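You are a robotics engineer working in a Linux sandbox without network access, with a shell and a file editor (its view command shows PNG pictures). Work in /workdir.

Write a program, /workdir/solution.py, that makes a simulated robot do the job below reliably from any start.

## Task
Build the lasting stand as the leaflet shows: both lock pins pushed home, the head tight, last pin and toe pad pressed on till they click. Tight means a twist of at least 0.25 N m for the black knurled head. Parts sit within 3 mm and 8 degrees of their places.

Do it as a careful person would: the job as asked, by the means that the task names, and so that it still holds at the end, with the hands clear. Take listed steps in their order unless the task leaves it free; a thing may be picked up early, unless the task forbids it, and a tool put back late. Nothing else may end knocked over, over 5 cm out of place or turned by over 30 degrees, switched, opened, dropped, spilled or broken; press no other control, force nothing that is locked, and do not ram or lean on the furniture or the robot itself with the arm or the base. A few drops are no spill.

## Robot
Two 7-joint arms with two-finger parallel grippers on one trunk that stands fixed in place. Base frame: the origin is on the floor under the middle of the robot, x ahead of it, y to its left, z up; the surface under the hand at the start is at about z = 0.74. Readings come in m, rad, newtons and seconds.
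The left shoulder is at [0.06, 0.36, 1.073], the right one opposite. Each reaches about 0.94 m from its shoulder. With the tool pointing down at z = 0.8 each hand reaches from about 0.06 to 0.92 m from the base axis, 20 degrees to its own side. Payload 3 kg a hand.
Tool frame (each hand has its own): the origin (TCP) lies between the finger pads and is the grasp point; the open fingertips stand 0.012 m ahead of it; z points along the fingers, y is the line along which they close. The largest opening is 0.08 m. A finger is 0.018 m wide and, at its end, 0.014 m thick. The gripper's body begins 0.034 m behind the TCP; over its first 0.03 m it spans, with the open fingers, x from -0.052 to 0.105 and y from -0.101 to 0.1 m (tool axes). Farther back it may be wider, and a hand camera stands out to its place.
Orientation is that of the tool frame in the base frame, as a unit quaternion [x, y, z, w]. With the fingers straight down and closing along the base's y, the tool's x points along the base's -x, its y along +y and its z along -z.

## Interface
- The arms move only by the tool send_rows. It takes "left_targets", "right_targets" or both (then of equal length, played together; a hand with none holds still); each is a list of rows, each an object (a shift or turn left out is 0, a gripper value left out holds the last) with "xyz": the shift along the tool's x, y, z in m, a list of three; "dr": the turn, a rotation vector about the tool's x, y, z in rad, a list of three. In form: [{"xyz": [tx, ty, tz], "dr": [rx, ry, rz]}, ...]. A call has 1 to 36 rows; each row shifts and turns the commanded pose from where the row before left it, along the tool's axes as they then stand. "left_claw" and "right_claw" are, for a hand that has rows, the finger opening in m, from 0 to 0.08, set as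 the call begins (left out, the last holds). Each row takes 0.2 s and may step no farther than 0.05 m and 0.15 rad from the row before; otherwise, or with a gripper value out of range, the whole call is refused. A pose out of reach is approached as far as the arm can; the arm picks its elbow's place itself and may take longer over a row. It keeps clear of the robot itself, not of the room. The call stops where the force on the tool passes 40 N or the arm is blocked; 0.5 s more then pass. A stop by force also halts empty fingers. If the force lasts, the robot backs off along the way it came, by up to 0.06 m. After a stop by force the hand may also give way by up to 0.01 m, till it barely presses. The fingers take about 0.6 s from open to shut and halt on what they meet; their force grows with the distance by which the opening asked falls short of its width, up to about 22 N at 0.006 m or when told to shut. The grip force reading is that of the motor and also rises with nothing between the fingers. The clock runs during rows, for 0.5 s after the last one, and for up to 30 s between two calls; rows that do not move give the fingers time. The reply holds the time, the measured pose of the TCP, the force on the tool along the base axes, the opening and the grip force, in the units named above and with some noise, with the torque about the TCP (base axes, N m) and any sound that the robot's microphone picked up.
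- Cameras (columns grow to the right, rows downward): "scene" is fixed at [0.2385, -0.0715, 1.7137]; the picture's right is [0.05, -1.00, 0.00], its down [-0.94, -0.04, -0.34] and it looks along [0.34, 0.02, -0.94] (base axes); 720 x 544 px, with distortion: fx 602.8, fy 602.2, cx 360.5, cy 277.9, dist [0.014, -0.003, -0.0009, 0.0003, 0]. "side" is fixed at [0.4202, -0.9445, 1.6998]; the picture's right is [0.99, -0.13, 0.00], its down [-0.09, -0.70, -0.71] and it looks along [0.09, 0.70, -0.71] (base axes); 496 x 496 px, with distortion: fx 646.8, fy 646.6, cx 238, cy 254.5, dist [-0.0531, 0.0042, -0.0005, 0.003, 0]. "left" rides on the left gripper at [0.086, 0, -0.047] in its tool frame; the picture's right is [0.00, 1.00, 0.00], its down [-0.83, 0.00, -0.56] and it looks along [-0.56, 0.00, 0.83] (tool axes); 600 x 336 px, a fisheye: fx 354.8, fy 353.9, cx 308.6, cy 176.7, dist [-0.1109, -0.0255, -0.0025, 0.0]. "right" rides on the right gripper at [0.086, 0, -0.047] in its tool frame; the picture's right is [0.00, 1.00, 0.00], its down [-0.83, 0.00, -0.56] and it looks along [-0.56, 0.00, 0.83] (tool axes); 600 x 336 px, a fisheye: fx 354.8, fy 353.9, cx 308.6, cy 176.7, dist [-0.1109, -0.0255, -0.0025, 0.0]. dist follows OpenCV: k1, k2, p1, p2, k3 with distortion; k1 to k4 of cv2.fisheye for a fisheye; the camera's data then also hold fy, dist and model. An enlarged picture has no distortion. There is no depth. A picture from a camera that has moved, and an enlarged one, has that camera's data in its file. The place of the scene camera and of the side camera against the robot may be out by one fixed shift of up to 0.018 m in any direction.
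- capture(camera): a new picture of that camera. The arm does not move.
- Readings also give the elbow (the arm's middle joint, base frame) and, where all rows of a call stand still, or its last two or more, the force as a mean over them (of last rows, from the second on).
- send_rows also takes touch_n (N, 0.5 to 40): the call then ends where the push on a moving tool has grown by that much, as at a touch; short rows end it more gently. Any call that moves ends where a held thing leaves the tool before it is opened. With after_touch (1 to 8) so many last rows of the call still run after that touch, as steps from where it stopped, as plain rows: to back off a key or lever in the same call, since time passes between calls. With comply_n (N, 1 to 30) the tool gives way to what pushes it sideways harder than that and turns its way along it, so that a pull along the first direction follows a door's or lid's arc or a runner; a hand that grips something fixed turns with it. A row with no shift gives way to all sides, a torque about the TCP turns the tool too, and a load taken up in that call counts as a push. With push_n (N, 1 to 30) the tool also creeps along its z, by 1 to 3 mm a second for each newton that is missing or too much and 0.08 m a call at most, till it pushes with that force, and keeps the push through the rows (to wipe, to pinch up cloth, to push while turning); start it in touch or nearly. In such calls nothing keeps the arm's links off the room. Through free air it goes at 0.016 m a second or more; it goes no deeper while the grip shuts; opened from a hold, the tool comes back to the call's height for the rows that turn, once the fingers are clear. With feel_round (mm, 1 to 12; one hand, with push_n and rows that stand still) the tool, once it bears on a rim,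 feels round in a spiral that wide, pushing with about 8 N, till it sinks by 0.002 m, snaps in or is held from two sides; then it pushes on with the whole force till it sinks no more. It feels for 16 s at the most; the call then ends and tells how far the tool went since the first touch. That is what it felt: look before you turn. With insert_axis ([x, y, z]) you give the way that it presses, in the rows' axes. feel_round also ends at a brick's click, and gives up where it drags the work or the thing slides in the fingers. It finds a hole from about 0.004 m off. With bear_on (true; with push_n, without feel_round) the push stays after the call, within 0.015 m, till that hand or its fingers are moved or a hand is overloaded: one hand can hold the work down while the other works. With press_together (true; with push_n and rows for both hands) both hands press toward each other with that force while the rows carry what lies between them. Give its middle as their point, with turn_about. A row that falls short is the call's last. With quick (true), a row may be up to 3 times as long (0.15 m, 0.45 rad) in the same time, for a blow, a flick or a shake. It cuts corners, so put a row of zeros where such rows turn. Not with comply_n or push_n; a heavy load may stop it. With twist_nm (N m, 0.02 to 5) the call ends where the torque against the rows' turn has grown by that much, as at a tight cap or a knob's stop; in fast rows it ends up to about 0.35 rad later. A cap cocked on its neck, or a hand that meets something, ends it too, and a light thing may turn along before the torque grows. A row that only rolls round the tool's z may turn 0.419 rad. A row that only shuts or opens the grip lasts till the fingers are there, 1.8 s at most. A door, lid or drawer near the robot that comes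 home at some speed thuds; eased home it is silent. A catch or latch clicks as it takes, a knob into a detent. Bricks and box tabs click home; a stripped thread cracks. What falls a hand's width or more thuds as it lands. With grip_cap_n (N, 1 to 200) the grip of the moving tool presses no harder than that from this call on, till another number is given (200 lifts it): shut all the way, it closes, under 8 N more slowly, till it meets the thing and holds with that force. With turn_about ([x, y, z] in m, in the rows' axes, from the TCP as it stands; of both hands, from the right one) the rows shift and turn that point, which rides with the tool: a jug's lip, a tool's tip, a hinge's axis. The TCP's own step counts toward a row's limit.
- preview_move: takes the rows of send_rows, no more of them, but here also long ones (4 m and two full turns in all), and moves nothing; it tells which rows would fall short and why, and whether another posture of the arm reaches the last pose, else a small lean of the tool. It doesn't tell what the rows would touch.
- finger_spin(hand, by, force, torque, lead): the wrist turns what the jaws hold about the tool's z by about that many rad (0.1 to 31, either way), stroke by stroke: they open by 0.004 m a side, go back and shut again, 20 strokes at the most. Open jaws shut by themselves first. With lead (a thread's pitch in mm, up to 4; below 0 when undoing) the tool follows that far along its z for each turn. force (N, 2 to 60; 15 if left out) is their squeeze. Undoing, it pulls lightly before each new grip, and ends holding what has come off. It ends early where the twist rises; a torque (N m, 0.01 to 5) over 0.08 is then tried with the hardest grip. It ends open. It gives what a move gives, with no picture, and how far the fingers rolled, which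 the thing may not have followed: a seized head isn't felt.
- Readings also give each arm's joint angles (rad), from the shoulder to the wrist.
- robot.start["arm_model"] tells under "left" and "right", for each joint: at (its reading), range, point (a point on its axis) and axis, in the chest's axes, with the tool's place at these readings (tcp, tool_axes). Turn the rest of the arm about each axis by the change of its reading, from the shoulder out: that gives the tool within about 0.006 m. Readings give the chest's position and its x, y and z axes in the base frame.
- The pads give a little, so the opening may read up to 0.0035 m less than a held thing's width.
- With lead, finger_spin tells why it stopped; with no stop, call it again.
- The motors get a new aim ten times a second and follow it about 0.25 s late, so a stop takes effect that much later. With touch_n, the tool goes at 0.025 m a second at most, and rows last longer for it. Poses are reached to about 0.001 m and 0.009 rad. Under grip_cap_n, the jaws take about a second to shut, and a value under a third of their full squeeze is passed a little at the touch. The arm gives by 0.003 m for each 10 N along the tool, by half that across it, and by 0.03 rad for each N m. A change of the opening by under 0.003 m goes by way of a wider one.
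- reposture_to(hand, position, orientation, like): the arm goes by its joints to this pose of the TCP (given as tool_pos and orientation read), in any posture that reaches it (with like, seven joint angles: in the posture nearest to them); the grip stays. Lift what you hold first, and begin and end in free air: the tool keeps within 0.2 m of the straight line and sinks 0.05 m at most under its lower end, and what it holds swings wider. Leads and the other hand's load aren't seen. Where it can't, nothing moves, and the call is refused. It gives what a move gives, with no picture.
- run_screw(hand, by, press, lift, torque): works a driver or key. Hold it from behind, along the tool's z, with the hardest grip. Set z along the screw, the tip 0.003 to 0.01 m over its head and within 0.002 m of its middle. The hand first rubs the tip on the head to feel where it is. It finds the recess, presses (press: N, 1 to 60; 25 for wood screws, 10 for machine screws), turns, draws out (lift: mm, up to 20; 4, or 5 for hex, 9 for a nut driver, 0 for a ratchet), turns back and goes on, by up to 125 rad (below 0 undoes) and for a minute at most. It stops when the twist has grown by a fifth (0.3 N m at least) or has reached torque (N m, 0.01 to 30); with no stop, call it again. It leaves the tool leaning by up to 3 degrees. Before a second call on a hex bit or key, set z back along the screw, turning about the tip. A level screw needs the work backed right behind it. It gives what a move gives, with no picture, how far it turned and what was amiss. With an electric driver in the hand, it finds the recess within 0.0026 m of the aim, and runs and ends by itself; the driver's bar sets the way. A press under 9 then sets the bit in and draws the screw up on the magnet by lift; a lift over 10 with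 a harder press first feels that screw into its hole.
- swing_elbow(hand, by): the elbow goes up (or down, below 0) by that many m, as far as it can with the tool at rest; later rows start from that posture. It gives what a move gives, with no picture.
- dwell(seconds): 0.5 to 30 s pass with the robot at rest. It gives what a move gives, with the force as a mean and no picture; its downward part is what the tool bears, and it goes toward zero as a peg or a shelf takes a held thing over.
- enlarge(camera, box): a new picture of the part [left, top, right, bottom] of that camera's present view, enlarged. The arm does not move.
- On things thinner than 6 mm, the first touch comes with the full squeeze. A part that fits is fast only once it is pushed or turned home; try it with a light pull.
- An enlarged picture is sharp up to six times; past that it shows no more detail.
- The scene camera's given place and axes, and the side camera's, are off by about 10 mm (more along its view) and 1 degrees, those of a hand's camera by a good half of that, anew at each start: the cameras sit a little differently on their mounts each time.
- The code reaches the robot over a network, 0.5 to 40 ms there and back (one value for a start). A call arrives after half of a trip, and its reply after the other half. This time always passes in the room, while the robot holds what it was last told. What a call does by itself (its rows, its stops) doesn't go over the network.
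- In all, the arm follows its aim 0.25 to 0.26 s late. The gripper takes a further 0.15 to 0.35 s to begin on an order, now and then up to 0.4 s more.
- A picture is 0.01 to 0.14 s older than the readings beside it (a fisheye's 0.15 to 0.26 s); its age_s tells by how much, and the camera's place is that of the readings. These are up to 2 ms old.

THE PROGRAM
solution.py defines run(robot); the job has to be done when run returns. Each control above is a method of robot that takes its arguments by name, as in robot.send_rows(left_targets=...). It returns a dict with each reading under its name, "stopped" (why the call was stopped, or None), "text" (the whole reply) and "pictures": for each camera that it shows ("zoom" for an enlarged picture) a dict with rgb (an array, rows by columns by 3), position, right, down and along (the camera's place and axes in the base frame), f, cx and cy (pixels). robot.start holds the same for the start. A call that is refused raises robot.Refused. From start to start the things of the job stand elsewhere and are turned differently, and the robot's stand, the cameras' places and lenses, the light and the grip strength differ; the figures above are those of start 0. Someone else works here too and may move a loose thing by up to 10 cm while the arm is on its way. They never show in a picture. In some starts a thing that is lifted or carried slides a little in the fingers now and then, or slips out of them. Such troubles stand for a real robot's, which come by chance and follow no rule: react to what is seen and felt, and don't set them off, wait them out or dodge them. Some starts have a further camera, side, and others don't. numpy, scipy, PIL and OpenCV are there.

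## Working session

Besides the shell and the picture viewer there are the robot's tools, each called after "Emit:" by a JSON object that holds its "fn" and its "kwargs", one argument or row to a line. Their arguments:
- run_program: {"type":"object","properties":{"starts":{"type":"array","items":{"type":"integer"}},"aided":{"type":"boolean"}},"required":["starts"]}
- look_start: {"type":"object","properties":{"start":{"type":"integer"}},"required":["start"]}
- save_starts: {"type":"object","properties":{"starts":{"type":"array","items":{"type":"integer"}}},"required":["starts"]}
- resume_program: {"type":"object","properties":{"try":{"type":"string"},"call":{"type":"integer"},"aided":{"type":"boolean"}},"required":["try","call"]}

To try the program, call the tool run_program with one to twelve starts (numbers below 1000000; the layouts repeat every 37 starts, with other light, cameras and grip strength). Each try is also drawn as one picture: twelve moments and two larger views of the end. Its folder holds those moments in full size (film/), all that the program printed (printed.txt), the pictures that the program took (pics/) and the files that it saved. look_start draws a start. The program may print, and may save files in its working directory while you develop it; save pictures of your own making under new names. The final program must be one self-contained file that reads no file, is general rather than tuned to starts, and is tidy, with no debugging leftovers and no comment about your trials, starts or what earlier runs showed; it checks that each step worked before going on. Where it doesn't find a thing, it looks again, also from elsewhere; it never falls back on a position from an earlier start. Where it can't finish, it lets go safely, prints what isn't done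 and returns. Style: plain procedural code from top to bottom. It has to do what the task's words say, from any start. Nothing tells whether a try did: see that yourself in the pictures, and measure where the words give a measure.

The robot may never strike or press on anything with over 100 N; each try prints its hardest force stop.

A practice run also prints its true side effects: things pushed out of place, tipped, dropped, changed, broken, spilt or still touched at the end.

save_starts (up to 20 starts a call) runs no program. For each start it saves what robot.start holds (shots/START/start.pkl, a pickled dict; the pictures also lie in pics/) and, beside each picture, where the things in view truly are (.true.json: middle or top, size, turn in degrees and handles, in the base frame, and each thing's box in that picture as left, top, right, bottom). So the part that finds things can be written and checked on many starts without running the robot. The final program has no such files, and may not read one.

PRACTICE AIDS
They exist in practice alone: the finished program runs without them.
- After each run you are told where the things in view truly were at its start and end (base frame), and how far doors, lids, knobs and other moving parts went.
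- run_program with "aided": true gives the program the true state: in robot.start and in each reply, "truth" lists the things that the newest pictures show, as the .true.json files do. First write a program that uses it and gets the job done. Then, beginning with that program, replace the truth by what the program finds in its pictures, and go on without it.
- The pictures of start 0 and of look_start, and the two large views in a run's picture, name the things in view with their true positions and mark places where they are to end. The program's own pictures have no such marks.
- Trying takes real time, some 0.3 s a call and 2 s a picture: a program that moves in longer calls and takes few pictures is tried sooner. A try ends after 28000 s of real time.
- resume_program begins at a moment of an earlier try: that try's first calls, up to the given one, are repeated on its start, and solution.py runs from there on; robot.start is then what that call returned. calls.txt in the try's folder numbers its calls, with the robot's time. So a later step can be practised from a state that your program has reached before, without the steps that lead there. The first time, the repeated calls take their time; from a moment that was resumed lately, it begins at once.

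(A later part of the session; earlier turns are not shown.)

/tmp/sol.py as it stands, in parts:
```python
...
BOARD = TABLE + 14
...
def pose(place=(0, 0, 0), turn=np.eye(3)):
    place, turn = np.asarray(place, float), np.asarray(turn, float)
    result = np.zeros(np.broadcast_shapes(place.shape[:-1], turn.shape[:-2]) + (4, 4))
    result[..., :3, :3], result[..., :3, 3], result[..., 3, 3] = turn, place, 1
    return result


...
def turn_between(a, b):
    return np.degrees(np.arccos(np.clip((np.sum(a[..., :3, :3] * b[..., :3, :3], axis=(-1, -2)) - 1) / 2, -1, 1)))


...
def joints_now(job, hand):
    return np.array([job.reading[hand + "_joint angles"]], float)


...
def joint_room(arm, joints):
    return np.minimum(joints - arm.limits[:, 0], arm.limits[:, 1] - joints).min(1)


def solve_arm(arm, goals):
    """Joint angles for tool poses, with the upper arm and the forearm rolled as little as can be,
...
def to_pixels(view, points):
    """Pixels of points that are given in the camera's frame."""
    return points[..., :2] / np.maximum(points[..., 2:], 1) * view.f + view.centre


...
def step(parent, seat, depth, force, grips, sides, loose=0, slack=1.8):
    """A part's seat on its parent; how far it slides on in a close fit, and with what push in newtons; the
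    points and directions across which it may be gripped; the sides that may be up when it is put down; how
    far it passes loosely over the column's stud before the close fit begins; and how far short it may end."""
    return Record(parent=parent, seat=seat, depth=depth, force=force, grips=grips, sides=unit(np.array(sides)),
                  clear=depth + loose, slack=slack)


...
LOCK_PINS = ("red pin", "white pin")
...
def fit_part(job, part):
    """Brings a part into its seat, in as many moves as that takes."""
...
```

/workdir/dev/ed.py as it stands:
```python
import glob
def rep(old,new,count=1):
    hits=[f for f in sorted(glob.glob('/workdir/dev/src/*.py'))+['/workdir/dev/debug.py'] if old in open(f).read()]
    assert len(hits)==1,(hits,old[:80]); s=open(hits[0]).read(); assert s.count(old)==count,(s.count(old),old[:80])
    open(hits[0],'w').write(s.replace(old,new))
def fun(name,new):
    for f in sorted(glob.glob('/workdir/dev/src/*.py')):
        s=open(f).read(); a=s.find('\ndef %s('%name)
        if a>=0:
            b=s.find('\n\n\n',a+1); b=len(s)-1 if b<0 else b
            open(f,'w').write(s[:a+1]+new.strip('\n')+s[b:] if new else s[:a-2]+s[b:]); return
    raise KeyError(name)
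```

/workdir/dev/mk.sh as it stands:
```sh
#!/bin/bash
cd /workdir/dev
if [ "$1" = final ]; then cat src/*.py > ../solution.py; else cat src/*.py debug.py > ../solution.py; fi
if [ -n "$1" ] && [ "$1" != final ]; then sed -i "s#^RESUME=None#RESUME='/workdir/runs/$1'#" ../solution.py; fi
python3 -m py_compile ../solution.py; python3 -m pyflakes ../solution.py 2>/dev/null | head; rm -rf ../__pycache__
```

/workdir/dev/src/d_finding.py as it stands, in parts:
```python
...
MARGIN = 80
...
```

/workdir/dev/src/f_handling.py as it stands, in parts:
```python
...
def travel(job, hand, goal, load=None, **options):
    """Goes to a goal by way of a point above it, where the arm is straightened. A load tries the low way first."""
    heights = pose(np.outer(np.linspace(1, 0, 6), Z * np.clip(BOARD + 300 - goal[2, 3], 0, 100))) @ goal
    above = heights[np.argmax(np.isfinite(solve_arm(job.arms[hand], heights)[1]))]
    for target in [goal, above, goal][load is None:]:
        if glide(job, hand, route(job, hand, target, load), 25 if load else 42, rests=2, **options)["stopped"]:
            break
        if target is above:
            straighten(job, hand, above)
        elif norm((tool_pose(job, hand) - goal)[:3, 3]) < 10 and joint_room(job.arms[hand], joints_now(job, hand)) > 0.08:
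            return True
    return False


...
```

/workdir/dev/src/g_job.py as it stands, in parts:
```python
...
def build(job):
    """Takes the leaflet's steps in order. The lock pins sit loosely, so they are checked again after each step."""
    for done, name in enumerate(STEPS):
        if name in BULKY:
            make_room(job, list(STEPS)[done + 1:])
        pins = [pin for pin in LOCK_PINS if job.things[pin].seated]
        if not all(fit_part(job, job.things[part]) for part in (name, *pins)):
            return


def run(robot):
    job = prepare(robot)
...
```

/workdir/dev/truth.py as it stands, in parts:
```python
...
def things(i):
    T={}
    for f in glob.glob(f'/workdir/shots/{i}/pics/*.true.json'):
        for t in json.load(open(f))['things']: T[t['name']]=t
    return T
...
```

```bash
cd /workdir/dev; sed -n 1,175p src/a_shapes.py; sed -n 1,76p src/c_seeing.py; sed -n 108,153p src/c_seeing.py; awk 'length>120{print FILENAME":"FNR": "$0}' src/*.py
```

```text
"""Builds the lasting stand as its leaflet shows.

Every thing is described by convex solids. Their edges, fitted to the pictures, tell where it is, and
the same solids keep the hands clear of it. One hand works while the other watches from the side.
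Lengths are in millimetres, and poses are 4 x 4 matrices in the base frame.
"""
from contextlib import suppress
from types import SimpleNamespace as Record

import cv2
import numpy as np
from numpy.linalg import inv, norm
from scipy.spatial import ConvexHull, cKDTree
from scipy.spatial.transform import Rotation, Slerp

X, Y, Z = np.eye(3)
HANDS = ("left", "right")
TABLE = 740.0
BOARD = TABLE + 14
WORK_PLACE = np.array([650, 50, BOARD])
RACK_HOLES = {"post": (65, -245, 0), "last pin": (65, -345, 11)}


# ---------------------------------------------------------------- poses

def unit(v):
    return v / np.maximum(norm(v, axis=-1, keepdims=True), 1e-12)


def pose(place=(0, 0, 0), turn=np.eye(3)):
    place, turn = np.asarray(place, float), np.asarray(turn, float)
    result = np.zeros(np.broadcast_shapes(place.shape[:-1], turn.shape[:-2]) + (4, 4))
    result[..., :3, :3], result[..., :3, 3], result[..., 3, 3] = turn, place, 1
    return result


def turned(rotation_vector):
    return pose(turn=Rotation.from_rotvec(rotation_vector).as_matrix())


def about(axis, degrees):
    return turned(np.multiply.outer(np.radians(degrees), axis))


def all_round(count):
    return about(Z, np.arange(count) * 360 / count)


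def swing(a, b):
    """The shortest turn that takes direction a to direction b."""
    axis = np.cross(a, b) + 1e-9 * Y
    return turned(unit(axis) * np.arctan2(norm(axis, axis=-1), np.sum(a * b, axis=-1))[..., None])


def moved(by, points):
    if np.ndim(points) == 1:
        return by[..., :3, :3] @ points + by[..., :3, 3]
    return points @ np.swapaxes(by[..., :3, :3], -1, -2) + by[..., None, :3, 3]


def twist_of(change):
    return np.r_[change[:3, 3], Rotation.from_matrix(change[:3, :3]).as_rotvec()]


def angle_between(a, b):
    return np.degrees(np.arccos(np.clip(np.sum(a * b, axis=-1), -1, 1)))


def turn_between(a, b):
    return np.degrees(np.arccos(np.clip((np.sum(a[..., :3, :3] * b[..., :3, :3], axis=(-1, -2)) - 1) / 2, -1, 1)))


def lattice(reach, step):
    """Points round the origin, out to reach along each axis."""
    axes = [np.arange(-(r // step), r // step + 1) * float(step) for r in reach]
    return np.stack(np.meshgrid(*axes, indexing="ij"), -1).reshape(-1, 3)


DOWN = about(Y, 180)


# ---------------------------------------------------------------- shapes

def circle(radius, z, at=(0, 0), sides=36):
    angles = (np.arange(sides) + 0.5) * 2 * np.pi / sides
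    return np.c_[at[0] + radius * np.cos(angles), at[1] + radius * np.sin(angles), np.full(sides, z)]


def oblong(width, length, z, at=(0, 0), corner=0):
    points = []
    for quarter, (sx, sy) in enumerate([(1, 1), (-1, 1), (-1, -1), (1, -1)]):
        for angle in (quarter + np.linspace(0, 1, 7 if corner else 1)) * np.pi / 2:
            points.append([at[0] + sx * (width / 2 - corner) + corner * np.cos(angle),
                           at[1] + sy * (length / 2 - corner) + corner * np.sin(angle), z])
    return np.array(points)


def square(width, z, at=(0, 0)):
    return oblong(width, width, z, at)


def lathed(*profile, at=(0, 0), sides=36):
    return np.vstack([circle(radius, z, at, sides) for radius, z in profile])


def squared(*profile):
    return np.vstack([square(width, z) for width, z in profile])


def slab(width, length, low, high, at=(0, 0), corner=0):
    return np.vstack([oblong(width, length, z, at, corner) for z in (low, high)])


def cross_hole(radius, x, y, z):
    return circle(radius, x, (y, z))[:, [2, 0, 1]], np.sign(x) * X


def outside(points, planes):
    """How far points lie outside a convex solid (below 0: inside)."""
    return (points @ planes[:, :3].T + planes[:, 3]).max(-1)


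def edge_samples(hulls, rims, step):
    """Rows of point, direction, the two faces' normals, sharpness, length and number of the solid."""
    edges = [(a, b, normal, normal, True, -1) for rim, normal in rims for a, b in zip(rim, np.roll(rim, 1, 0))]
    for number, hull in enumerate(hulls):
        normals = hull.equations[:, :3]
        for i, (face, neighbours) in enumerate(zip(hull.points[hull.simplices], hull.neighbors)):
            edges += [(face[k - 1], face[k - 2], normals[i], normals[j], normals[i] @ normals[j] < 0.85, number)
                      for k, j in enumerate(neighbours) if j > i and normals[i] @ normals[j] < 0.9999]
    rows = []
    for a, b, first, second, sharp, number in edges:
        length = norm(b - a)
        count = int(np.ceil(length / step))
        rest = np.r_[(b - a) / length, first, second, sharp, length / count, number]
        rows.append(np.c_[a + np.outer((np.arange(count) + 0.5) / count, b - a), np.tile(rest, (count, 1))])
    return np.vstack(rows)


def skin_samples(hulls, step):
    """Rows of point, normal and number of the solid, spread over the faces."""
    rows = []
    for number, hull in enumerate(hulls):
        for face, plane in zip(hull.points[hull.simplices], hull.equations):
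            count = int(np.ceil(norm(face - np.roll(face, 1, 0), axis=1).max() / step))
            i, j = np.triu_indices(count + 1)
            rows.append(np.c_[np.c_[i, j - i, count - j] @ face / count, np.tile([*plane[:3], number], (len(i), 1))])
    rows = np.vstack(rows)
    middles = np.array([hull.points.mean(0) for hull in hulls])
    rows = rows[np.argsort(-norm(rows[:, :3] - middles[rows[:, -1].astype(int)], axis=1), kind="stable")]
    return rows[np.unique(np.c_[np.round(rows[:, :3] / step), rows[:, -1]], axis=0, return_index=True)[1]]


def make_shape(solids, rims=(), edge_step=1.5, skin_step=4.0, folds=1):
    """A shape from convex solids (each a cloud of points) and the rims of its holes.
    It looks and fits the same in so many folds about its z axis."""
    hulls = [ConvexHull(solid) for solid in solids]
    planes = [np.unique(hull.equations.round(5), axis=0) for hull in hulls]
    edges, skin = edge_samples(hulls, rims, edge_step), skin_samples(hulls, skin_step)
    for number, faces in enumerate(planes):
        edges = edges[np.isin(edges[:, -1], (number, -1)) | (outside(edges[:, :3], faces) > 0.01)]
        skin = skin[(skin[:, -1] == number) | (outside(skin[:, :3], faces) > 0.01)]
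    corners = np.vstack(solids)
    middle = (corners.min(0) + corners.max(0)) / 2
    return Record(points=edges[:, :3], along=edges[:, 3:6], faces=(edges[:, 6:9], edges[:, 9:12]),
                  sharp=edges[:, 12] > 0, length=edges[:, 13], rim=edges[:, -1] < 0, skin=skin[:, :3],
                  normals=skin[:, 3:6], solids=solids, planes=planes, middle=middle,
                  radius=norm(corners - middle, axis=1).max(), folds=folds)


def lock_pin_shape(radius, length):
    knob = lathed((10.9, 0), (11.9, 1), (11.9, 22.5), (10.4, 24), sides=8)
    return make_shape([knob, lathed((radius, 1), (radius, 2.6 - length), (radius - 1.6, -length))], folds=8)




# ---------------------------------------------------------------- pictures

HAND_CAMERA = pose((85.8, 0, -47.4), np.transpose([[0, 1, 0], [-0.8268, 0, -0.5625], [-0.5625, 0, 0.8268]]))
CAMERAS = ("scene", *HANDS)


def camera_pose(picture):
    axes = np.c_[picture["right"], picture["down"], picture["along"]]
    return pose(1000 * np.array(picture["position"]), Rotation.from_matrix(axes).as_matrix())


def eye_of(view):
    return view.carrier @ view.mount.pose @ view.pose


def to_pixels(view, points):
    """Pixels of points that are given in the camera's frame."""
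    return points[..., :2] / np.maximum(points[..., 2:], 1) * view.f + view.centre


def picture_box(lens, eye, point, radius):
    """The box in a camera's whole picture round a ball, or None if it is out of sight."""
    points = moved(inv(eye), point + radius * unit(lattice((1, 1, 1), 1)))
    angle = np.minimum(np.arctan2(norm(points[:, :2], axis=1), points[:, 2]), 1.2)
    if lens.get("model") == "fisheye":
        spread = angle * (1 + lens["dist"][0] * angle ** 2 + lens["dist"][1] * angle ** 4)
    else:
        spread = np.tan(angle)
    pixels = unit(points[:, :2]) * spread[:, None] * lens["f"] + (lens["cx"], lens["cy"])
    pixels = np.clip(pixels, 0, lens["rgb"].shape[1::-1]).astype(int)
    return [*pixels.min(0).tolist(), *pixels.max(0).tolist()] if np.ptp(pixels, axis=0).min() >= 20 else None


def find_edges(rgb):
    """Edge points of a picture to a fraction of a pixel, and their normals."""
    image = cv2.GaussianBlur(np.log(rgb.astype(np.float32) + 25), (0, 0), 1)
    across, down = cv2.Scharr(image, -1, 1, 0, scale=1 / 32), cv2.Scharr(image, -1, 0, 1, scale=1 / 32)
    products = [cv2.transform(p, np.full((1, 3), 1 / 3)) for p in (across * across, across * down, down * down)]
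    strength = np.sqrt(products[0] + products[2])
    aa, ad, dd = (cv2.GaussianBlur(p, (0, 0), 1) for p in products)
    angle = np.arctan2(2 * ad, aa - dd) / 2
    normal = np.dstack([np.cos(angle), np.sin(angle)])
    pixels = np.dstack(np.indices(strength.shape, np.float32)[::-1])
    far_a, near_a, near_b, far_b = (cv2.remap(strength, pixels + k * normal, None, cv2.INTER_LINEAR, borderValue=1)
                                    for k in (-3, -1, 1, 3))
    peak = (strength > near_a) & (strength >= near_b) & (strength - np.minimum(far_a, far_b) > 0.012)
    offset = (near_a - near_b)[peak] / (near_a + near_b - 2 * strength - 1e-9)[peak] / 2
    return pixels[peak] + np.clip(offset, -1, 1)[:, None] * normal[peak], normal[peak]


def edge_keys(pixels, normals, weight):
    """Coordinates in which edge points are near when both their places and their directions are."""
    return np.c_[pixels, weight * (normals[:, 0] ** 2 - normals[:, 1] ** 2), weight * 2 * normals.prod(1)]


def with_edges(view, edges, normals):
    return Record(**{**vars(view), "edges": edges, "normals": normals, "tree": cKDTree(edge_keys(edges, normals, 6))})


def resampled(view, grain):
    """The view with pixels that are at least grain wide at the point looked at, and its edges."""
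    scale = min(1.0, view.grain / grain)
    view = Record(**vars(view))
    view.rgb = cv2.resize(view.rgb, None, fx=scale, fy=scale, interpolation=cv2.INTER_AREA)
    view.f, view.centre, view.grain = view.f * scale, (view.centre + 0.5) * scale - 0.5, view.grain / scale
    return with_edges(view, *find_edges(view.rgb))


def gripper_pieces(job, hand):
    tool, out = tool_pose(job, hand), pose(Y * opening(job, hand) / 2)
    return [Record(shape=job.body, pose=tool), Record(shape=job.finger, pose=tool @ out),
            Record(shape=job.finger, pose=tool @ about(Z, 180) @ out)]



def outline(shape, eye):
    """The numbers of the edge points that are drawn as edges for an eye, if nothing hides them."""
    first, second = (np.einsum("ij,ij->i", eye - shape.points, normals) > 0 for normals in shape.faces)
    return np.flatnonzero((first != second) | (first & shape.sharp))


def in_sight(view, points, blockers):
    eye = eye_of(view)
    pixels = to_pixels(view, moved(inv(eye), points))
    seen = np.all((pixels > 3) & (pixels < np.array(view.rgb.shape[1::-1]) - 4), 1)
    rays = unit(points - eye[:3, 3])
    for blocker in view.grippers + blockers:
        toward = moved(blocker.pose, blocker.shape.middle) - eye[:3, 3]
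        near = seen & (toward @ toward - (rays @ toward) ** 2 < blocker.shape.radius ** 2)
        if near.any():
            back = inv(blocker.pose)
            seen[near] = ~hidden(moved(back, points[near]), moved(back, eye[:3, 3]), blocker.shape)
    return seen


def known_things(job):
    return [thing for thing in job.things.values() if thing.pose is not None]


def visible_edges(job, view, thing):
    numbers = outline(thing.shape, (inv(thing.pose) @ eye_of(view))[:3, 3])
    return numbers[in_sight(view, moved(thing.pose, thing.shape.points[numbers]), known_things(job))]


def match_edges(view, thing, numbers):
    """For edge points of a thing: their places, the direction across each, how far along that direction
    the picture's nearest like edge lies, how unlike it is in all, and the length that each stands for."""
    eye = eye_of(view)
    relative = inv(eye) @ thing.pose
    points = moved(relative, thing.shape.points[numbers])
    pixels = to_pixels(view, points)
    across = np.cross(unit(points), thing.shape.along[numbers] @ relative[:3, :3].T)
    normals = unit(across[:, :2])
    distance, nearest = view.tree.query(edge_keys(pixels, normals, 6))
    size = points[:, 2] / view.f * norm(unit(across)[:, :2], axis=1)
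    miss = np.sum((view.edges[nearest] - pixels) * normals, 1) * size
    return (moved(eye, points), unit(across) @ eye[:3, :3].T, miss,
            np.maximum(np.abs(miss), (distance - 2) * size), thing.shape.length[numbers] * norm(across, axis=1))


src/c_seeing.py:105:         result |= np.where(start > end, crossing, 0).max(1, initial=0) < np.where(start > end, 1, crossing).min(1, initial=1)
src/d_finding.py:55:     columns, rows = np.clip(np.round(to_pixels(view, points)), -40, np.array(view.rgb.shape[1::-1]) + 39).astype(int).T + MARGIN
src/d_finding.py:244:             if view.camera not in clues[k] or norm(cells[k] - view.point) < norm(cells[k] - clues[k][view.camera][1].point):
src/e_planning.py:219:             cost[fit] += 2 * np.exp(-(turn_between(tools, failed) ** 2 + norm((tools - failed)[:, :3, 3], axis=1) ** 2) / 900)
src/f_handling.py:14:         elif norm((tool_pose(job, hand) - goal)[:3, 3]) < 10 and joint_room(job.arms[hand], joints_now(job, hand)) > 0.08:
```

```bash
cd /workdir/dev; cat > e5.py <<'EOF'
from ed import *
rep('''        result |= np.where(start > end, crossing, 0).max(1, initial=0) < np.where(start > end, 1, crossing).min(1, initial=1)
''','''        entering, leaving = np.where(start > end, crossing, 0), np.where(start > end, 1, crossing)
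        result |= entering.max(1, initial=0) < leaving.min(1, initial=1)
''')
rep('''    columns, rows = np.clip(np.round(to_pixels(view, points)), -40, np.array(view.rgb.shape[1::-1]) + 39).astype(int).T + MARGIN
''','''    pixels = np.clip(np.round(to_pixels(view, points)), -40, np.array(view.rgb.shape[1::-1]) + 39)
    columns, rows = pixels.astype(int).T + MARGIN
''')
rep('''            if view.camera not in clues[k] or norm(cells[k] - view.point) < norm(cells[k] - clues[k][view.camera][1].point):
''','''            _, rival = clues[k].get(view.camera, (0, view))
            if norm(cells[k] - view.point) <= norm(cells[k] - rival.point):
''')
rep('''            cost[fit] += 2 * np.exp(-(turn_between(tools, failed) ** 2 + norm((tools - failed)[:, :3, 3], axis=1) ** 2) / 900)
''','''            unlike = np.hypot(turn_between(tools, failed), norm((tools - failed)[:, :3, 3], axis=1))
            cost[fit] += 2 * np.exp(-(unlike / 30) ** 2)
''')
rep('''    heights = pose(np.outer(np.linspace(1, 0, 6), Z * np.clip(BOARD + 300 - goal[2, 3], 0, 100))) @ goal
    above = heights[np.argmax(np.isfinite(solve_arm(job.arms[hand], heights)[1]))]
''','''    arm = job.arms[hand]
    heights = pose(np.outer(np.linspace(1, 0, 6), Z * np.clip(BOARD + 300 - goal[2, 3], 0, 100))) @ goal
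    above = heights[np.argmax(np.isfinite(solve_arm(arm, heights)[1]))]
''')
rep("< 10 and joint_room(job.arms[hand], joints_now(job, hand))","< 10 and joint_room(arm, joints_now(job, hand))")
rep('''        if not all(fit_part(job, job.things[part]) for part in (name, *pins)):
            return
''','''        if not all(fit_part(job, job.things[part]) for part in (name, *pins)):
            return
    for pin in LOCK_PINS:
        fit_part(job, job.things[pin])
''')
rep('''    """Takes the leaflet's steps in order. The lock pins sit loosely, so they are checked again after each step."""''',
'''    """Takes the leaflet's steps in order. The lock pins sit loosely, so they are checked again after each step
    and at the end."""''')
EOF
python3 e5.py; awk 'length>120{print FILENAME":"FNR": "$0}' src/*.py; ./mk.sh; cp -r src src_042
```

```text
(no output)
```

Emit:
{"fn": "run_program", "kwargs": {
  "starts": [156,157,158,159,160,161,162,163,164,165,166,177]
}}

```text
start 156: the program ran to its end; ended at 848 s after 557 calls; force stops 0; side effects: none; picture: runs/042_start156/film.png
truly, at the start (base frame, m): steel column middle [0.734, 0.084, 0.823], turned 146.0 degrees; red lock pin middle [0.525, -0.12, 0.765], turned -90.0 degrees; yellow tack holder middle [0.539, 0.372, 0.765], turned -37.0 degrees; brass height ring middle [0.692, 0.414, 0.76], turned 143.0 degrees; blue toe arm middle [0.486, 0.174, 0.775], turned 90.0 degrees; square toe post middle [0.69, -0.13, 0.801], turned -90.0 degrees; white lock pin middle [0.52, -0.19, 0.765], turned -90.0 degrees; black knurled head middle [0.75, -0.082, 0.77], turned 12.0 degrees; steel last pin middle [0.69, -0.23, 0.792], turned -90.0 degrees; rubber toe pad middle [0.594, -0.193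, 0.763], turned -170.0 degrees; black heel top piece middle [0.707, -0.357, 0.759], turned 0.0 degrees; orange heel lift middle [0.703, -0.438, 0.758], turned 0.0 degrees; left-foot cork filler middle [0.814, -0.356, 0.757], turned 0.0 degrees; green cast foot middle [0.625, 0.071, 0.785], turned -90.0 degrees; cream heel lift middle [0.783, -0.438, 0.758], turned 0.0 degrees; stand kit board middle [0.605, 0.07, 0.759], turned -90.0 degrees
truly, at the end (base frame, m): steel column middle [0.625, 0.114, 0.846], turned 90.0 degrees; red lock pin middle [0.606, 0.115, 0.799], turned -89.0 degrees; yellow tack holder middle [0.626, 0.151, 0.868], turned -90.0 degrees; brass height ring middle [0.625, 0.114, 0.872], turned -28.0 degrees; blue toe arm middle [0.624, 0.04, 0.898], turned -91.0 degrees; square toe post middle [0.623, -0.037, 0.928], turned -91.0 degrees; white lock pin middle [0.604, -0.036, 0.902], turned -90.0 degrees; black knurled head middle [0.625, 0.113, 0.916], turned 0.0 degrees; steel last pin middle [0.626, 0.112, 0.95], turned -13.0 degrees; rubber toe pad middle [0.624, -0.038, 0.977], turned 89.0 degrees; orange heel lift middle [0.703, -0.438, 0.758], turned 0.0 degrees; black heel top piece middle [0.707, -0.357, 0.759], turned 0.0 degrees
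The stand is built.

start 157: the program ran to its end; ended at 949 s after 591 calls; force stops 0; side effects: none; picture: runs/042_start157/film.png
truly, at the start (base frame, m): steel column middle [0.418, 0.173, 0.809], turned -62.0 degrees; red lock pin middle [0.525, -0.17, 0.765], turned -90.0 degrees; yellow tack holder middle [0.635, 0.343, 0.765], turned 125.0 degrees; brass height ring middle [0.728, 0.207, 0.76], turned 98.0 degrees; blue toe arm middle [0.472, 0.026, 0.775], turned 110.0 degrees; square toe post middle [0.69, -0.18, 0.801], turned -90.0 degrees; white lock pin middle [0.52, -0.24, 0.765], turned -90.0 degrees; black knurled head middle [0.634, -0.36, 0.762], turned -175.0 degrees; steel last pin middle [0.69, -0.28, 0.792], turned -90.0 degrees; rubber toe pad middle [0.767, -0.12, 0.759], turned -42.0 degrees; black heel top piece middle [0.708, -0.407, 0.759], turned 0.0 degrees; stand kit board middle [0.605, 0.02, 0.759], turned -90.0 degrees; green cast foot middle [0.625, 0.021, 0.785], turned -90.0 degrees; left-foot cork filler middle [0.814, -0.406, 0.757], turned 0.0 degrees; orange heel lift middle [0.703, -0.488, 0.758], turned 0.0 degrees; cream heel lift middle [0.783, -0.488, 0.758], turned 0.0 degrees
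truly, at the end (base frame, m): steel column middle [0.625, 0.064, 0.846], turned -90.0 degrees; red lock pin middle [0.606, 0.066, 0.799], turned -91.0 degrees; yellow tack holder middle [0.626, 0.101, 0.868], turned -90.0 degrees; brass height ring middle [0.625, 0.063, 0.872], turned -5.0 degrees; blue toe arm middle [0.624, -0.01, 0.898], turned -91.0 degrees; square toe post middle [0.623, -0.087, 0.928], turned -92.0 degrees; white lock pin middle [0.604, -0.087, 0.902], turned -90.0 degrees; black knurled head middle [0.625, 0.063, 0.916], turned 3.0 degrees; steel last pin middle [0.625, 0.062, 0.95], turned -154.0 degrees; rubber toe pad middle [0.623, -0.088, 0.977], turned 88.0 degrees; orange heel lift middle [0.703, -0.488, 0.758], turned 0.0 degrees; black heel top piece middle [0.708, -0.407, 0.759], turned 0.0 degrees
The stand is built.

start 158: the program ran to its end; ended at 1041 s after 717 calls; force stops 0; side effects: none; picture: runs/042_start158/film.png
truly, at the start (base frame, m): steel column middle [0.557, 0.314, 0.823], turned -89.0 degrees; red lock pin middle [0.625, -0.12, 0.765], turned -90.0 degrees; yellow tack holder middle [0.63, 0.342, 0.765], turned -90.0 degrees; brass height ring middle [0.7, 0.373, 0.76], turned 162.0 degrees; blue toe arm middle [0.56, 0.158, 0.775], turned 68.0 degrees; square toe post middle [0.79, -0.13, 0.801], turned -90.0 degrees; white lock pin middle [0.62, -0.19, 0.765], turned -90.0 degrees; black knurled head middle [0.629, -0.329, 0.758], turned 5.0 degrees; steel last pin middle [0.79, -0.23, 0.792], turned -90.0 degrees; rubber toe pad middle [0.731, -0.269, 0.763], turned 76.0 degrees; stand kit board middle [0.705, 0.07, 0.759], turned -90.0 degrees; green cast foot middle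 [0.725, 0.071, 0.785], turned -90.0 degrees; black heel top piece middle [0.807, -0.357, 0.759], turned 0.0 degrees; left-foot cork filler middle [0.913, -0.357, 0.757], turned 0.0 degrees; orange heel lift middle [0.803, -0.438, 0.758], turned 0.0 degrees
truly, at the end (base frame, m): steel column middle [0.722, 0.112, 0.846], turned 93.0 degrees; red lock pin middle [0.702, 0.112, 0.799], turned -87.0 degrees; yellow tack holder middle [0.719, 0.149, 0.868], turned -87.0 degrees; brass height ring middle [0.722, 0.112, 0.872], turned -128.0 degrees; blue toe arm middle [0.725, 0.038, 0.898], turned -88.0 degrees; square toe post middle [0.728, -0.04, 0.928], turned -88.0 degrees; white lock pin middle [0.709, -0.039, 0.902], turned -89.0 degrees; black knurled head middle [0.722, 0.111, 0.916], turned -71.0 degrees; steel last pin middle [0.722, 0.11, 0.95], turned -87.0 degrees; rubber toe pad middle [0.728, -0.041, 0.977], turned -87.0 degrees
The stand is built.

start 159: the program ran to its end; ended at 1099 s after 772 calls; force stops 0; side effects: none; picture: runs/042_start159/film.png
truly, at the start (base frame, m): steel column middle [0.82, 0.083, 0.823], turned 78.0 degrees; red lock pin middle [0.625, -0.12, 0.765], turned -90.0 degrees; yellow tack holder middle [0.668, 0.338, 0.765], turned 13.0 degrees; brass height ring middle [0.724, 0.441, 0.755], turned 63.0 degrees; blue toe arm middle [0.555, 0.193, 0.775], turned -89.0 degrees; square toe post middle [0.79, -0.13, 0.801], turned -90.0 degrees; white lock pin middle [0.62, -0.19, 0.765], turned -90.0 degrees; black knurled head middle [0.84, -0.207, 0.77], turned -32.0 degrees; steel last pin middle [0.79, -0.23, 0.792], turned -90.0 degrees; rubber toe pad middle [0.823, -0.001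, 0.763], turned 13.0 degrees; green cast foot middle [0.725, 0.071, 0.785], turned -90.0 degrees; stand kit board middle [0.705, 0.07, 0.759], turned -90.0 degrees; black heel top piece middle [0.807, -0.357, 0.759], turned 0.0 degrees; orange heel lift middle [0.803, -0.438, 0.758], turned 0.0 degrees
truly, at the end (base frame, m): steel column middle [0.725, 0.114, 0.846], turned 90.0 degrees; red lock pin middle [0.706, 0.116, 0.799], turned -91.0 degrees; yellow tack holder middle [0.724, 0.151, 0.868], turned -89.0 degrees; brass height ring middle [0.725, 0.113, 0.872], turned -93.0 degrees; blue toe arm middle [0.724, 0.04, 0.898], turned -91.0 degrees; square toe post middle [0.722, -0.037, 0.928], turned -91.0 degrees; white lock pin middle [0.703, -0.037, 0.902], turned -90.0 degrees; black knurled head middle [0.725, 0.113, 0.916], turned 60.0 degrees; steel last pin middle [0.725, 0.112, 0.95], turned -91.0 degrees; rubber toe pad middle [0.722, -0.038, 0.977], turned -91.0 degrees
The stand is built.

start 160: the program ran to its end; ended at 886 s after 600 calls; force stops 0; side effects: none; picture: runs/042_start160/film.png
truly, at the start (base frame, m): steel column middle [0.679, 0.418, 0.823], turned 170.0 degrees; red lock pin middle [0.475, -0.12, 0.765], turned -90.0 degrees; yellow tack holder middle [0.402, 0.378, 0.765], turned -35.0 degrees; brass height ring middle [0.528, 0.215, 0.76], turned -167.0 degrees; blue toe arm middle [0.453, 0.067, 0.775], turned -90.0 degrees; square toe post middle [0.64, -0.13, 0.801], turned -90.0 degrees; white lock pin middle [0.47, -0.19, 0.765], turned -90.0 degrees; black knurled head middle [0.369, -0.179, 0.756], turned -67.0 degrees; steel last pin middle [0.64, -0.23, 0.792], turned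 -90.0 degrees; rubber toe pad middle [0.368, -0.033, 0.749], turned 16.0 degrees; black heel top piece middle [0.657, -0.357, 0.759], turned 0.0 degrees; green cast foot middle [0.575, 0.071, 0.785], turned -90.0 degrees; left-foot cork filler middle [0.764, -0.356, 0.757], turned 0.0 degrees; orange heel lift middle [0.653, -0.438, 0.758], turned 0.0 degrees; stand kit board middle [0.555, 0.07, 0.759], turned -90.0 degrees; cream heel lift middle [0.733, -0.438, 0.758], turned 0.0 degrees
truly, at the end (base frame, m): steel column middle [0.575, 0.114, 0.846], turned -90.0 degrees; red lock pin middle [0.555, 0.116, 0.799], turned -91.0 degrees; yellow tack holder middle [0.575, 0.151, 0.868], turned -90.0 degrees; brass height ring middle [0.575, 0.113, 0.872], turned -9.0 degrees; blue toe arm middle [0.574, 0.04, 0.898], turned -91.0 degrees; square toe post middle [0.572, -0.037, 0.928], turned 89.0 degrees; white lock pin middle [0.553, -0.037, 0.902], turned -91.0 degrees; black knurled head middle [0.575, 0.113, 0.916], turned 175.0 degrees; steel last pin middle [0.575, 0.112, 0.95], turned -24.0 degrees; rubber toe pad middle [0.572, -0.038, 0.977], turned 89.0 degrees; black heel top piece middle [0.657, -0.357, 0.759], turned 0.0 degrees; orange heel lift middle [0.653, -0.438, 0.758], turned 0.0 degrees; cream heel lift middle [0.733, -0.438, 0.758], turned 0.0 degrees; left-foot cork filler middle [0.764, -0.356, 0.757], turned 0.0 degrees
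The stand is built.

start 161: the program ran to its end; ended at 995 s after 664 calls; force stops 1, the hardest at 40 N; side effects: none; picture: runs/042_start161/film.png
truly, at the start (base frame, m): steel column middle [0.554, 0.282, 0.823], turned 84.0 degrees; red lock pin middle [0.575, -0.12, 0.765], turned -90.0 degrees; yellow tack holder middle [0.478, 0.189, 0.751], turned 88.0 degrees; brass height ring middle [0.589, 0.344, 0.76], turned 129.0 degrees; blue toe arm middle [0.777, 0.008, 0.775], turned -93.0 degrees; square toe post middle [0.74, -0.13, 0.801], turned -90.0 degrees; white lock pin middle [0.57, -0.19, 0.765], turned -90.0 degrees; black knurled head middle [0.63, -0.221, 0.77], turned -175.0 degrees; steel last pin middle [0.74, -0.23, 0.792], turned -90.0 degrees; rubber toe pad middle [0.625, -0.285, 0.763], turned 19.0 degrees; green cast foot middle [0.675, 0.071, 0.785], turned -90.0 degrees; stand kit board middle [0.655, 0.07, 0.759], turned -90.0 degrees; stand leaflet middle [0.95, 0.18, 0.873], turned -85.0 degrees
truly, at the end (base frame, m): steel column middle [0.676, 0.114, 0.846], turned 90.0 degrees; red lock pin middle [0.657, 0.115, 0.8], turned -90.0 degrees; yellow tack holder middle [0.676, 0.15, 0.868], turned -90.0 degrees; brass height ring middle [0.676, 0.113, 0.872], turned -45.0 degrees; blue toe arm middle [0.677, 0.039, 0.898], turned -90.0 degrees; square toe post middle [0.677, -0.038, 0.928], turned -90.0 degrees; white lock pin middle [0.659, -0.038, 0.902], turned -90.0 degrees; black knurled head middle [0.676, 0.112, 0.916], turned 74.0 degrees; steel last pin middle [0.676, 0.111, 0.95], turned 162.0 degrees; rubber toe pad middle [0.678, -0.039, 0.977], turned 90.0 degrees; orange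 heel lift middle [0.753, -0.438, 0.758], turned 0.0 degrees; black heel top piece middle [0.757, -0.357, 0.759], turned 0.0 degrees
The stand is built.

start 162: the program ran to its end; ended at 644 s after 679 calls; force stops 0; side effects: none; picture: runs/042_start162/film.png
truly, at the start (base frame, m): steel column middle [0.734, 0.174, 0.823], turned 120.0 degrees; red lock pin middle [0.525, -0.07, 0.765], turned -90.0 degrees; yellow tack holder middle [0.572, 0.473, 0.765], turned -9.0 degrees; brass height ring middle [0.529, 0.315, 0.76], turned -10.0 degrees; blue toe arm middle [0.749, -0.029, 0.775], turned -89.0 degrees; square toe post middle [0.69, -0.08, 0.801], turned -90.0 degrees; white lock pin middle [0.52, -0.14, 0.765], turned -90.0 degrees; black knurled head middle [0.627, -0.123, 0.77], turned -55.0 degrees; steel last pin middle [0.69, -0.18, 0.792], turned -90.0 degrees; rubber toe pad middle [0.772, -0.221, 0.757], turned 138.0 degrees; black heel top piece middle [0.707, -0.307, 0.759], turned 0.0 degrees; green cast foot middle [0.625, 0.121, 0.785], turned -90.0 degrees; orange heel lift middle [0.703, -0.388, 0.758], turned 0.0 degrees; stand kit board middle [0.605, 0.12, 0.759], turned -90.0 degrees; left-foot cork filler middle [0.814, -0.306, 0.757], turned 0.0 degrees; cream heel lift middle [0.783, -0.388, 0.758], turned 0.0 degrees
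truly, at the end (base frame, m): steel column middle [0.622, 0.164, 0.845], turned 91.0 degrees; red lock pin middle [0.597, 0.163, 0.799], turned -88.0 degrees; yellow tack holder middle [0.622, 0.201, 0.865], turned -89.0 degrees; brass height ring middle [0.622, 0.164, 0.873], turned 134.0 degrees; blue toe arm middle [0.672, 0.11, 0.842], turned -68.0 degrees; square toe post middle [0.69, -0.08, 0.801], turned -90.0 degrees; white lock pin middle [0.52, -0.14, 0.765], turned -90.0 degrees; black knurled head middle [0.627, -0.123, 0.77], turned -55.0 degrees; steel last pin middle [0.69, -0.18, 0.792], turned -90.0 degrees; rubber toe pad middle [0.772, -0.221, 0.757], turned 138.0 degrees; orange heel lift middle [0.703, -0.388, 0.758], turned 0.0 degrees; black heel top piece middle [0.707, -0.307, 0.759], turned 0.0 degrees
Not done: arm, head, last pin, post, white pin, pad

start 163: the program ran to its end; ended at 951 s after 626 calls; force stops 0; side effects: none; picture: runs/042_start163/film.png
truly, at the start (base frame, m): steel column middle [0.542, 0.477, 0.823], turned -38.0 degrees; red lock pin middle [0.475, -0.07, 0.765], turned -90.0 degrees; yellow tack holder middle [0.39, 0.409, 0.761], turned 118.0 degrees; brass height ring middle [0.662, 0.46, 0.76], turned 146.0 degrees; blue toe arm middle [0.445, 0.233, 0.775], turned -91.0 degrees; square toe post middle [0.64, -0.08, 0.801], turned -90.0 degrees; white lock pin middle [0.47, -0.14, 0.765], turned -90.0 degrees; black knurled head middle [0.567, -0.029, 0.77], turned -14.0 degrees; steel last pin middle [0.64, -0.18, 0.792], turned -90.0 degrees; rubber toe pad middle [0.534, -0.263, 0.757], turned 142.0 degrees; green cast foot middle [0.575, 0.121, 0.785], turned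 -90.0 degrees; stand kit board middle [0.555, 0.12, 0.759], turned -90.0 degrees; stand leaflet middle [0.883, 0.234, 0.873], turned -105.0 degrees; black heel top piece middle [0.657, -0.307, 0.759], turned 0.0 degrees; left-foot cork filler middle [0.763, -0.307, 0.757], turned 0.0 degrees
truly, at the end (base frame, m): steel column middle [0.575, 0.164, 0.846], turned -90.0 degrees; red lock pin middle [0.556, 0.165, 0.799], turned -91.0 degrees; yellow tack holder middle [0.575, 0.2, 0.868], turned -90.0 degrees; brass height ring middle [0.575, 0.163, 0.872], turned 95.0 degrees; blue toe arm middle [0.574, 0.09, 0.898], turned -91.0 degrees; square toe post middle [0.573, 0.013, 0.928], turned -92.0 degrees; white lock pin middle [0.555, 0.013, 0.902], turned -89.0 degrees; black knurled head middle [0.574, 0.163, 0.916], turned -172.0 degrees; steel last pin middle [0.574, 0.162, 0.95], turned -29.0 degrees; rubber toe pad middle [0.573, 0.012, 0.977], turned 88.0 degrees; black heel top piece middle [0.657, -0.307, 0.759], turned 0.0 degrees; orange heel lift middle [0.653, -0.388, 0.758], turned 0.0 degrees; cream heel lift middle [0.733, -0.388, 0.758], turned 0.0 degrees; left-foot cork filler middle [0.763, -0.307, 0.757], turned 0.0 degrees
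The stand is built.

start 164: the program ran to its end; ended at 976 s after 633 calls; force stops 0; side effects: none; picture: runs/042_start164/film.png
truly, at the start (base frame, m): steel column middle [0.577, 0.119, 0.823], turned -101.0 degrees; red lock pin middle [0.475, -0.22, 0.765], turned -90.0 degrees; yellow tack holder middle [0.479, 0.235, 0.765], turned 35.0 degrees; brass height ring middle [0.663, 0.242, 0.76], turned 175.0 degrees; blue toe arm middle [0.412, 0.05, 0.775], turned 103.0 degrees; square toe post middle [0.64, -0.23, 0.801], turned -90.0 degrees; white lock pin middle [0.47, -0.29, 0.765], turned -90.0 degrees; black knurled head middle [0.367, -0.096, 0.756], turned 67.0 degrees; steel last pin middle [0.64, -0.33, 0.792], turned -90.0 degrees; rubber toe pad middle [0.38, -0.202, 0.756], turned -131.0 degrees; green cast foot middle [0.575, -0.029, 0.785], turned -90.0 degrees; black heel top piece middle [0.658, -0.457, 0.759], turned 0.0 degrees; stand kit board middle [0.555, -0.03, 0.759], turned -90.0 degrees; left-foot cork filler middle [0.764, -0.456, 0.757], turned 0.0 degrees; orange heel lift middle [0.653, -0.538, 0.758], turned 0.0 degrees; cream heel lift middle [0.733, -0.538, 0.758], turned 0.0 degrees
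truly, at the end (base frame, m): steel column middle [0.575, 0.013, 0.846], turned -90.0 degrees; red lock pin middle [0.557, 0.015, 0.8], turned -90.0 degrees; yellow tack holder middle [0.575, 0.05, 0.868], turned -90.0 degrees; brass height ring middle [0.575, 0.012, 0.872], turned 167.0 degrees; blue toe arm middle [0.575, -0.061, 0.898], turned -91.0 degrees; square toe post middle [0.574, -0.138, 0.928], turned -91.0 degrees; white lock pin middle [0.555, -0.138, 0.902], turned -89.0 degrees; black knurled head middle [0.575, 0.012, 0.916], turned 153.0 degrees; steel last pin middle [0.575, 0.011, 0.95], turned -35.0 degrees; rubber toe pad middle [0.574, -0.139, 0.977], turned -90.0 degrees; black heel top piece middle [0.658, -0.457, 0.759], turned 0.0 degrees; orange heel lift middle [0.653, -0.538, 0.758], turned 0.0 degrees; cream heel lift middle [0.733, -0.538, 0.758], turned 0.0 degrees; left-foot cork filler middle [0.764, -0.456, 0.757], turned 0.0 degrees
The stand is built.

start 165: the program ran to its end; ended at 886 s after 586 calls; force stops 0; side effects: none; picture: runs/042_start165/film.png
truly, at the start (base frame, m): steel column middle [0.696, 0.381, 0.823], turned 125.0 degrees; red lock pin middle [0.575, -0.07, 0.765], turned -90.0 degrees; yellow tack holder middle [0.593, 0.441, 0.765], turned 11.0 degrees; brass height ring middle [0.609, 0.298, 0.76], turned -101.0 degrees; blue toe arm middle [0.514, 0.062, 0.775], turned -57.0 degrees; square toe post middle [0.74, -0.08, 0.801], turned -90.0 degrees; white lock pin middle [0.57, -0.14, 0.765], turned -90.0 degrees; black knurled head middle [0.826, -0.004, 0.756], turned 173.0 degrees; steel last pin middle [0.74, -0.18, 0.792], turned -90.0 degrees; rubber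 toe pad middle [0.672, -0.227, 0.763], turned -140.0 degrees; green cast foot middle [0.675, 0.121, 0.785], turned -90.0 degrees; stand kit board middle [0.655, 0.12, 0.759], turned -90.0 degrees; black heel top piece middle [0.757, -0.307, 0.759], turned 0.0 degrees
truly, at the end (base frame, m): steel column middle [0.675, 0.164, 0.846], turned -90.0 degrees; red lock pin middle [0.656, 0.166, 0.799], turned -91.0 degrees; yellow tack holder middle [0.675, 0.201, 0.868], turned -90.0 degrees; brass height ring middle [0.675, 0.163, 0.872], turned -88.0 degrees; blue toe arm middle [0.675, 0.09, 0.898], turned -91.0 degrees; square toe post middle [0.674, 0.013, 0.928], turned 89.0 degrees; white lock pin middle [0.655, 0.014, 0.902], turned -90.0 degrees; black knurled head middle [0.675, 0.163, 0.916], turned 26.0 degrees; steel last pin middle [0.675, 0.162, 0.95], turned 160.0 degrees; rubber toe pad middle [0.674, 0.012, 0.977], turned 89.0 degrees; orange heel lift middle [0.753, -0.388, 0.758], turned 0.0 degrees; black heel top piece middle [0.757, -0.307, 0.759], turned 0.0 degrees
The stand is built.

start 166: the program ran to its end; ended at 1035 s after 702 calls; force stops 0; side effects: none; picture: runs/042_start166/film.png
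truly, at the start (base frame, m): steel column middle [0.742, -0.098, 0.823], turned -26.0 degrees; red lock pin middle [0.525, -0.17, 0.765], turned -90.0 degrees; yellow tack holder middle [0.444, 0.211, 0.762], turned 117.0 degrees; brass height ring middle [0.564, 0.225, 0.76], turned 82.0 degrees; blue toe arm middle [0.503, 0.017, 0.775], turned -90.0 degrees; square toe post middle [0.69, -0.18, 0.801], turned -90.0 degrees; white lock pin middle [0.52, -0.24, 0.765], turned -90.0 degrees; black knurled head middle [0.626, -0.376, 0.758], turned 9.0 degrees; steel last pin middle [0.69, -0.28, 0.792], turned -90.0 degrees; rubber toe pad middle [0.782, -0.187, 0.756], turned 128.0 degrees; green cast foot middle [0.625, 0.021, 0.785], turned -90.0 degrees; black heel top piece middle [0.707, -0.407, 0.759], turned 0.0 degrees; stand kit board middle [0.605, 0.02, 0.759], turned -90.0 degrees; orange heel lift middle [0.703, -0.488, 0.758], turned 0.0 degrees; stand leaflet middle [0.935, 0.132, 0.873], turned -97.0 degrees; left-foot cork filler middle [0.813, -0.407, 0.757], turned 0.0 degrees
truly, at the end (base frame, m): steel column middle [0.625, 0.064, 0.846], turned -90.0 degrees; red lock pin middle [0.606, 0.065, 0.8], turned -89.0 degrees; yellow tack holder middle [0.625, 0.1, 0.868], turned -90.0 degrees; brass height ring middle [0.625, 0.063, 0.872], turned 89.0 degrees; blue toe arm middle [0.624, -0.01, 0.898], turned -91.0 degrees; square toe post middle [0.623, -0.087, 0.928], turned -92.0 degrees; white lock pin middle [0.605, -0.087, 0.902], turned -90.0 degrees; black knurled head middle [0.625, 0.063, 0.916], turned 142.0 degrees; steel last pin middle [0.625, 0.062, 0.95], turned -118.0 degrees; rubber toe pad middle [0.623, -0.088,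 0.977], turned 88.0 degrees; orange heel lift middle [0.703, -0.488, 0.758], turned 0.0 degrees; black heel top piece middle [0.707, -0.407, 0.759], turned 0.0 degrees
The stand is built.

start 177: the program ran to its end; ended at 1109 s after 710 calls; force stops 0; side effects: none; picture: runs/042_start177/film.png
truly, at the start (base frame, m): steel column middle [0.666, 0.15, 0.823], turned -102.0 degrees; red lock pin middle [0.675, -0.22, 0.765], turned -90.0 degrees; yellow tack holder middle [0.621, 0.248, 0.765], turned 87.0 degrees; brass height ring middle [0.851, 0.317, 0.76], turned -19.0 degrees; blue toe arm middle [0.653, -0.033, 0.775], turned -90.0 degrees; square toe post middle [0.84, -0.23, 0.801], turned -90.0 degrees; white lock pin middle [0.67, -0.29, 0.765], turned -90.0 degrees; black knurled head middle [0.568, -0.087, 0.756], turned -1.0 degrees; steel last pin middle [0.84, -0.33, 0.792], turned -90.0 degrees; rubber toe pad middle [0.889, -0.185, 0.763], turned 77.0 degrees; green cast foot middle [0.775, -0.029, 0.785], turned -90.0 degrees; stand kit board middle [0.755, -0.03, 0.759], turned -90.0 degrees; black heel top piece middle [0.858, -0.457, 0.759], turned 0.0 degrees; orange heel lift middle [0.853, -0.538, 0.758], turned 0.0 degrees
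truly, at the end (base frame, m): steel column middle [0.775, 0.014, 0.846], turned -90.0 degrees; red lock pin middle [0.755, 0.015, 0.799], turned -89.0 degrees; yellow tack holder middle [0.776, 0.05, 0.868], turned -91.0 degrees; brass height ring middle [0.775, 0.013, 0.872], turned -60.0 degrees; blue toe arm middle [0.775, -0.06, 0.898], turned -91.0 degrees; square toe post middle [0.775, -0.137, 0.928], turned -91.0 degrees; white lock pin middle [0.756, -0.137, 0.902], turned -91.0 degrees; black knurled head middle [0.775, 0.013, 0.916], turned -177.0 degrees; steel last pin middle [0.775, 0.012, 0.95], turned -97.0 degrees; rubber toe pad middle [0.775, -0.138, 0.977], turned 90.0 degrees
The stand is built.
```

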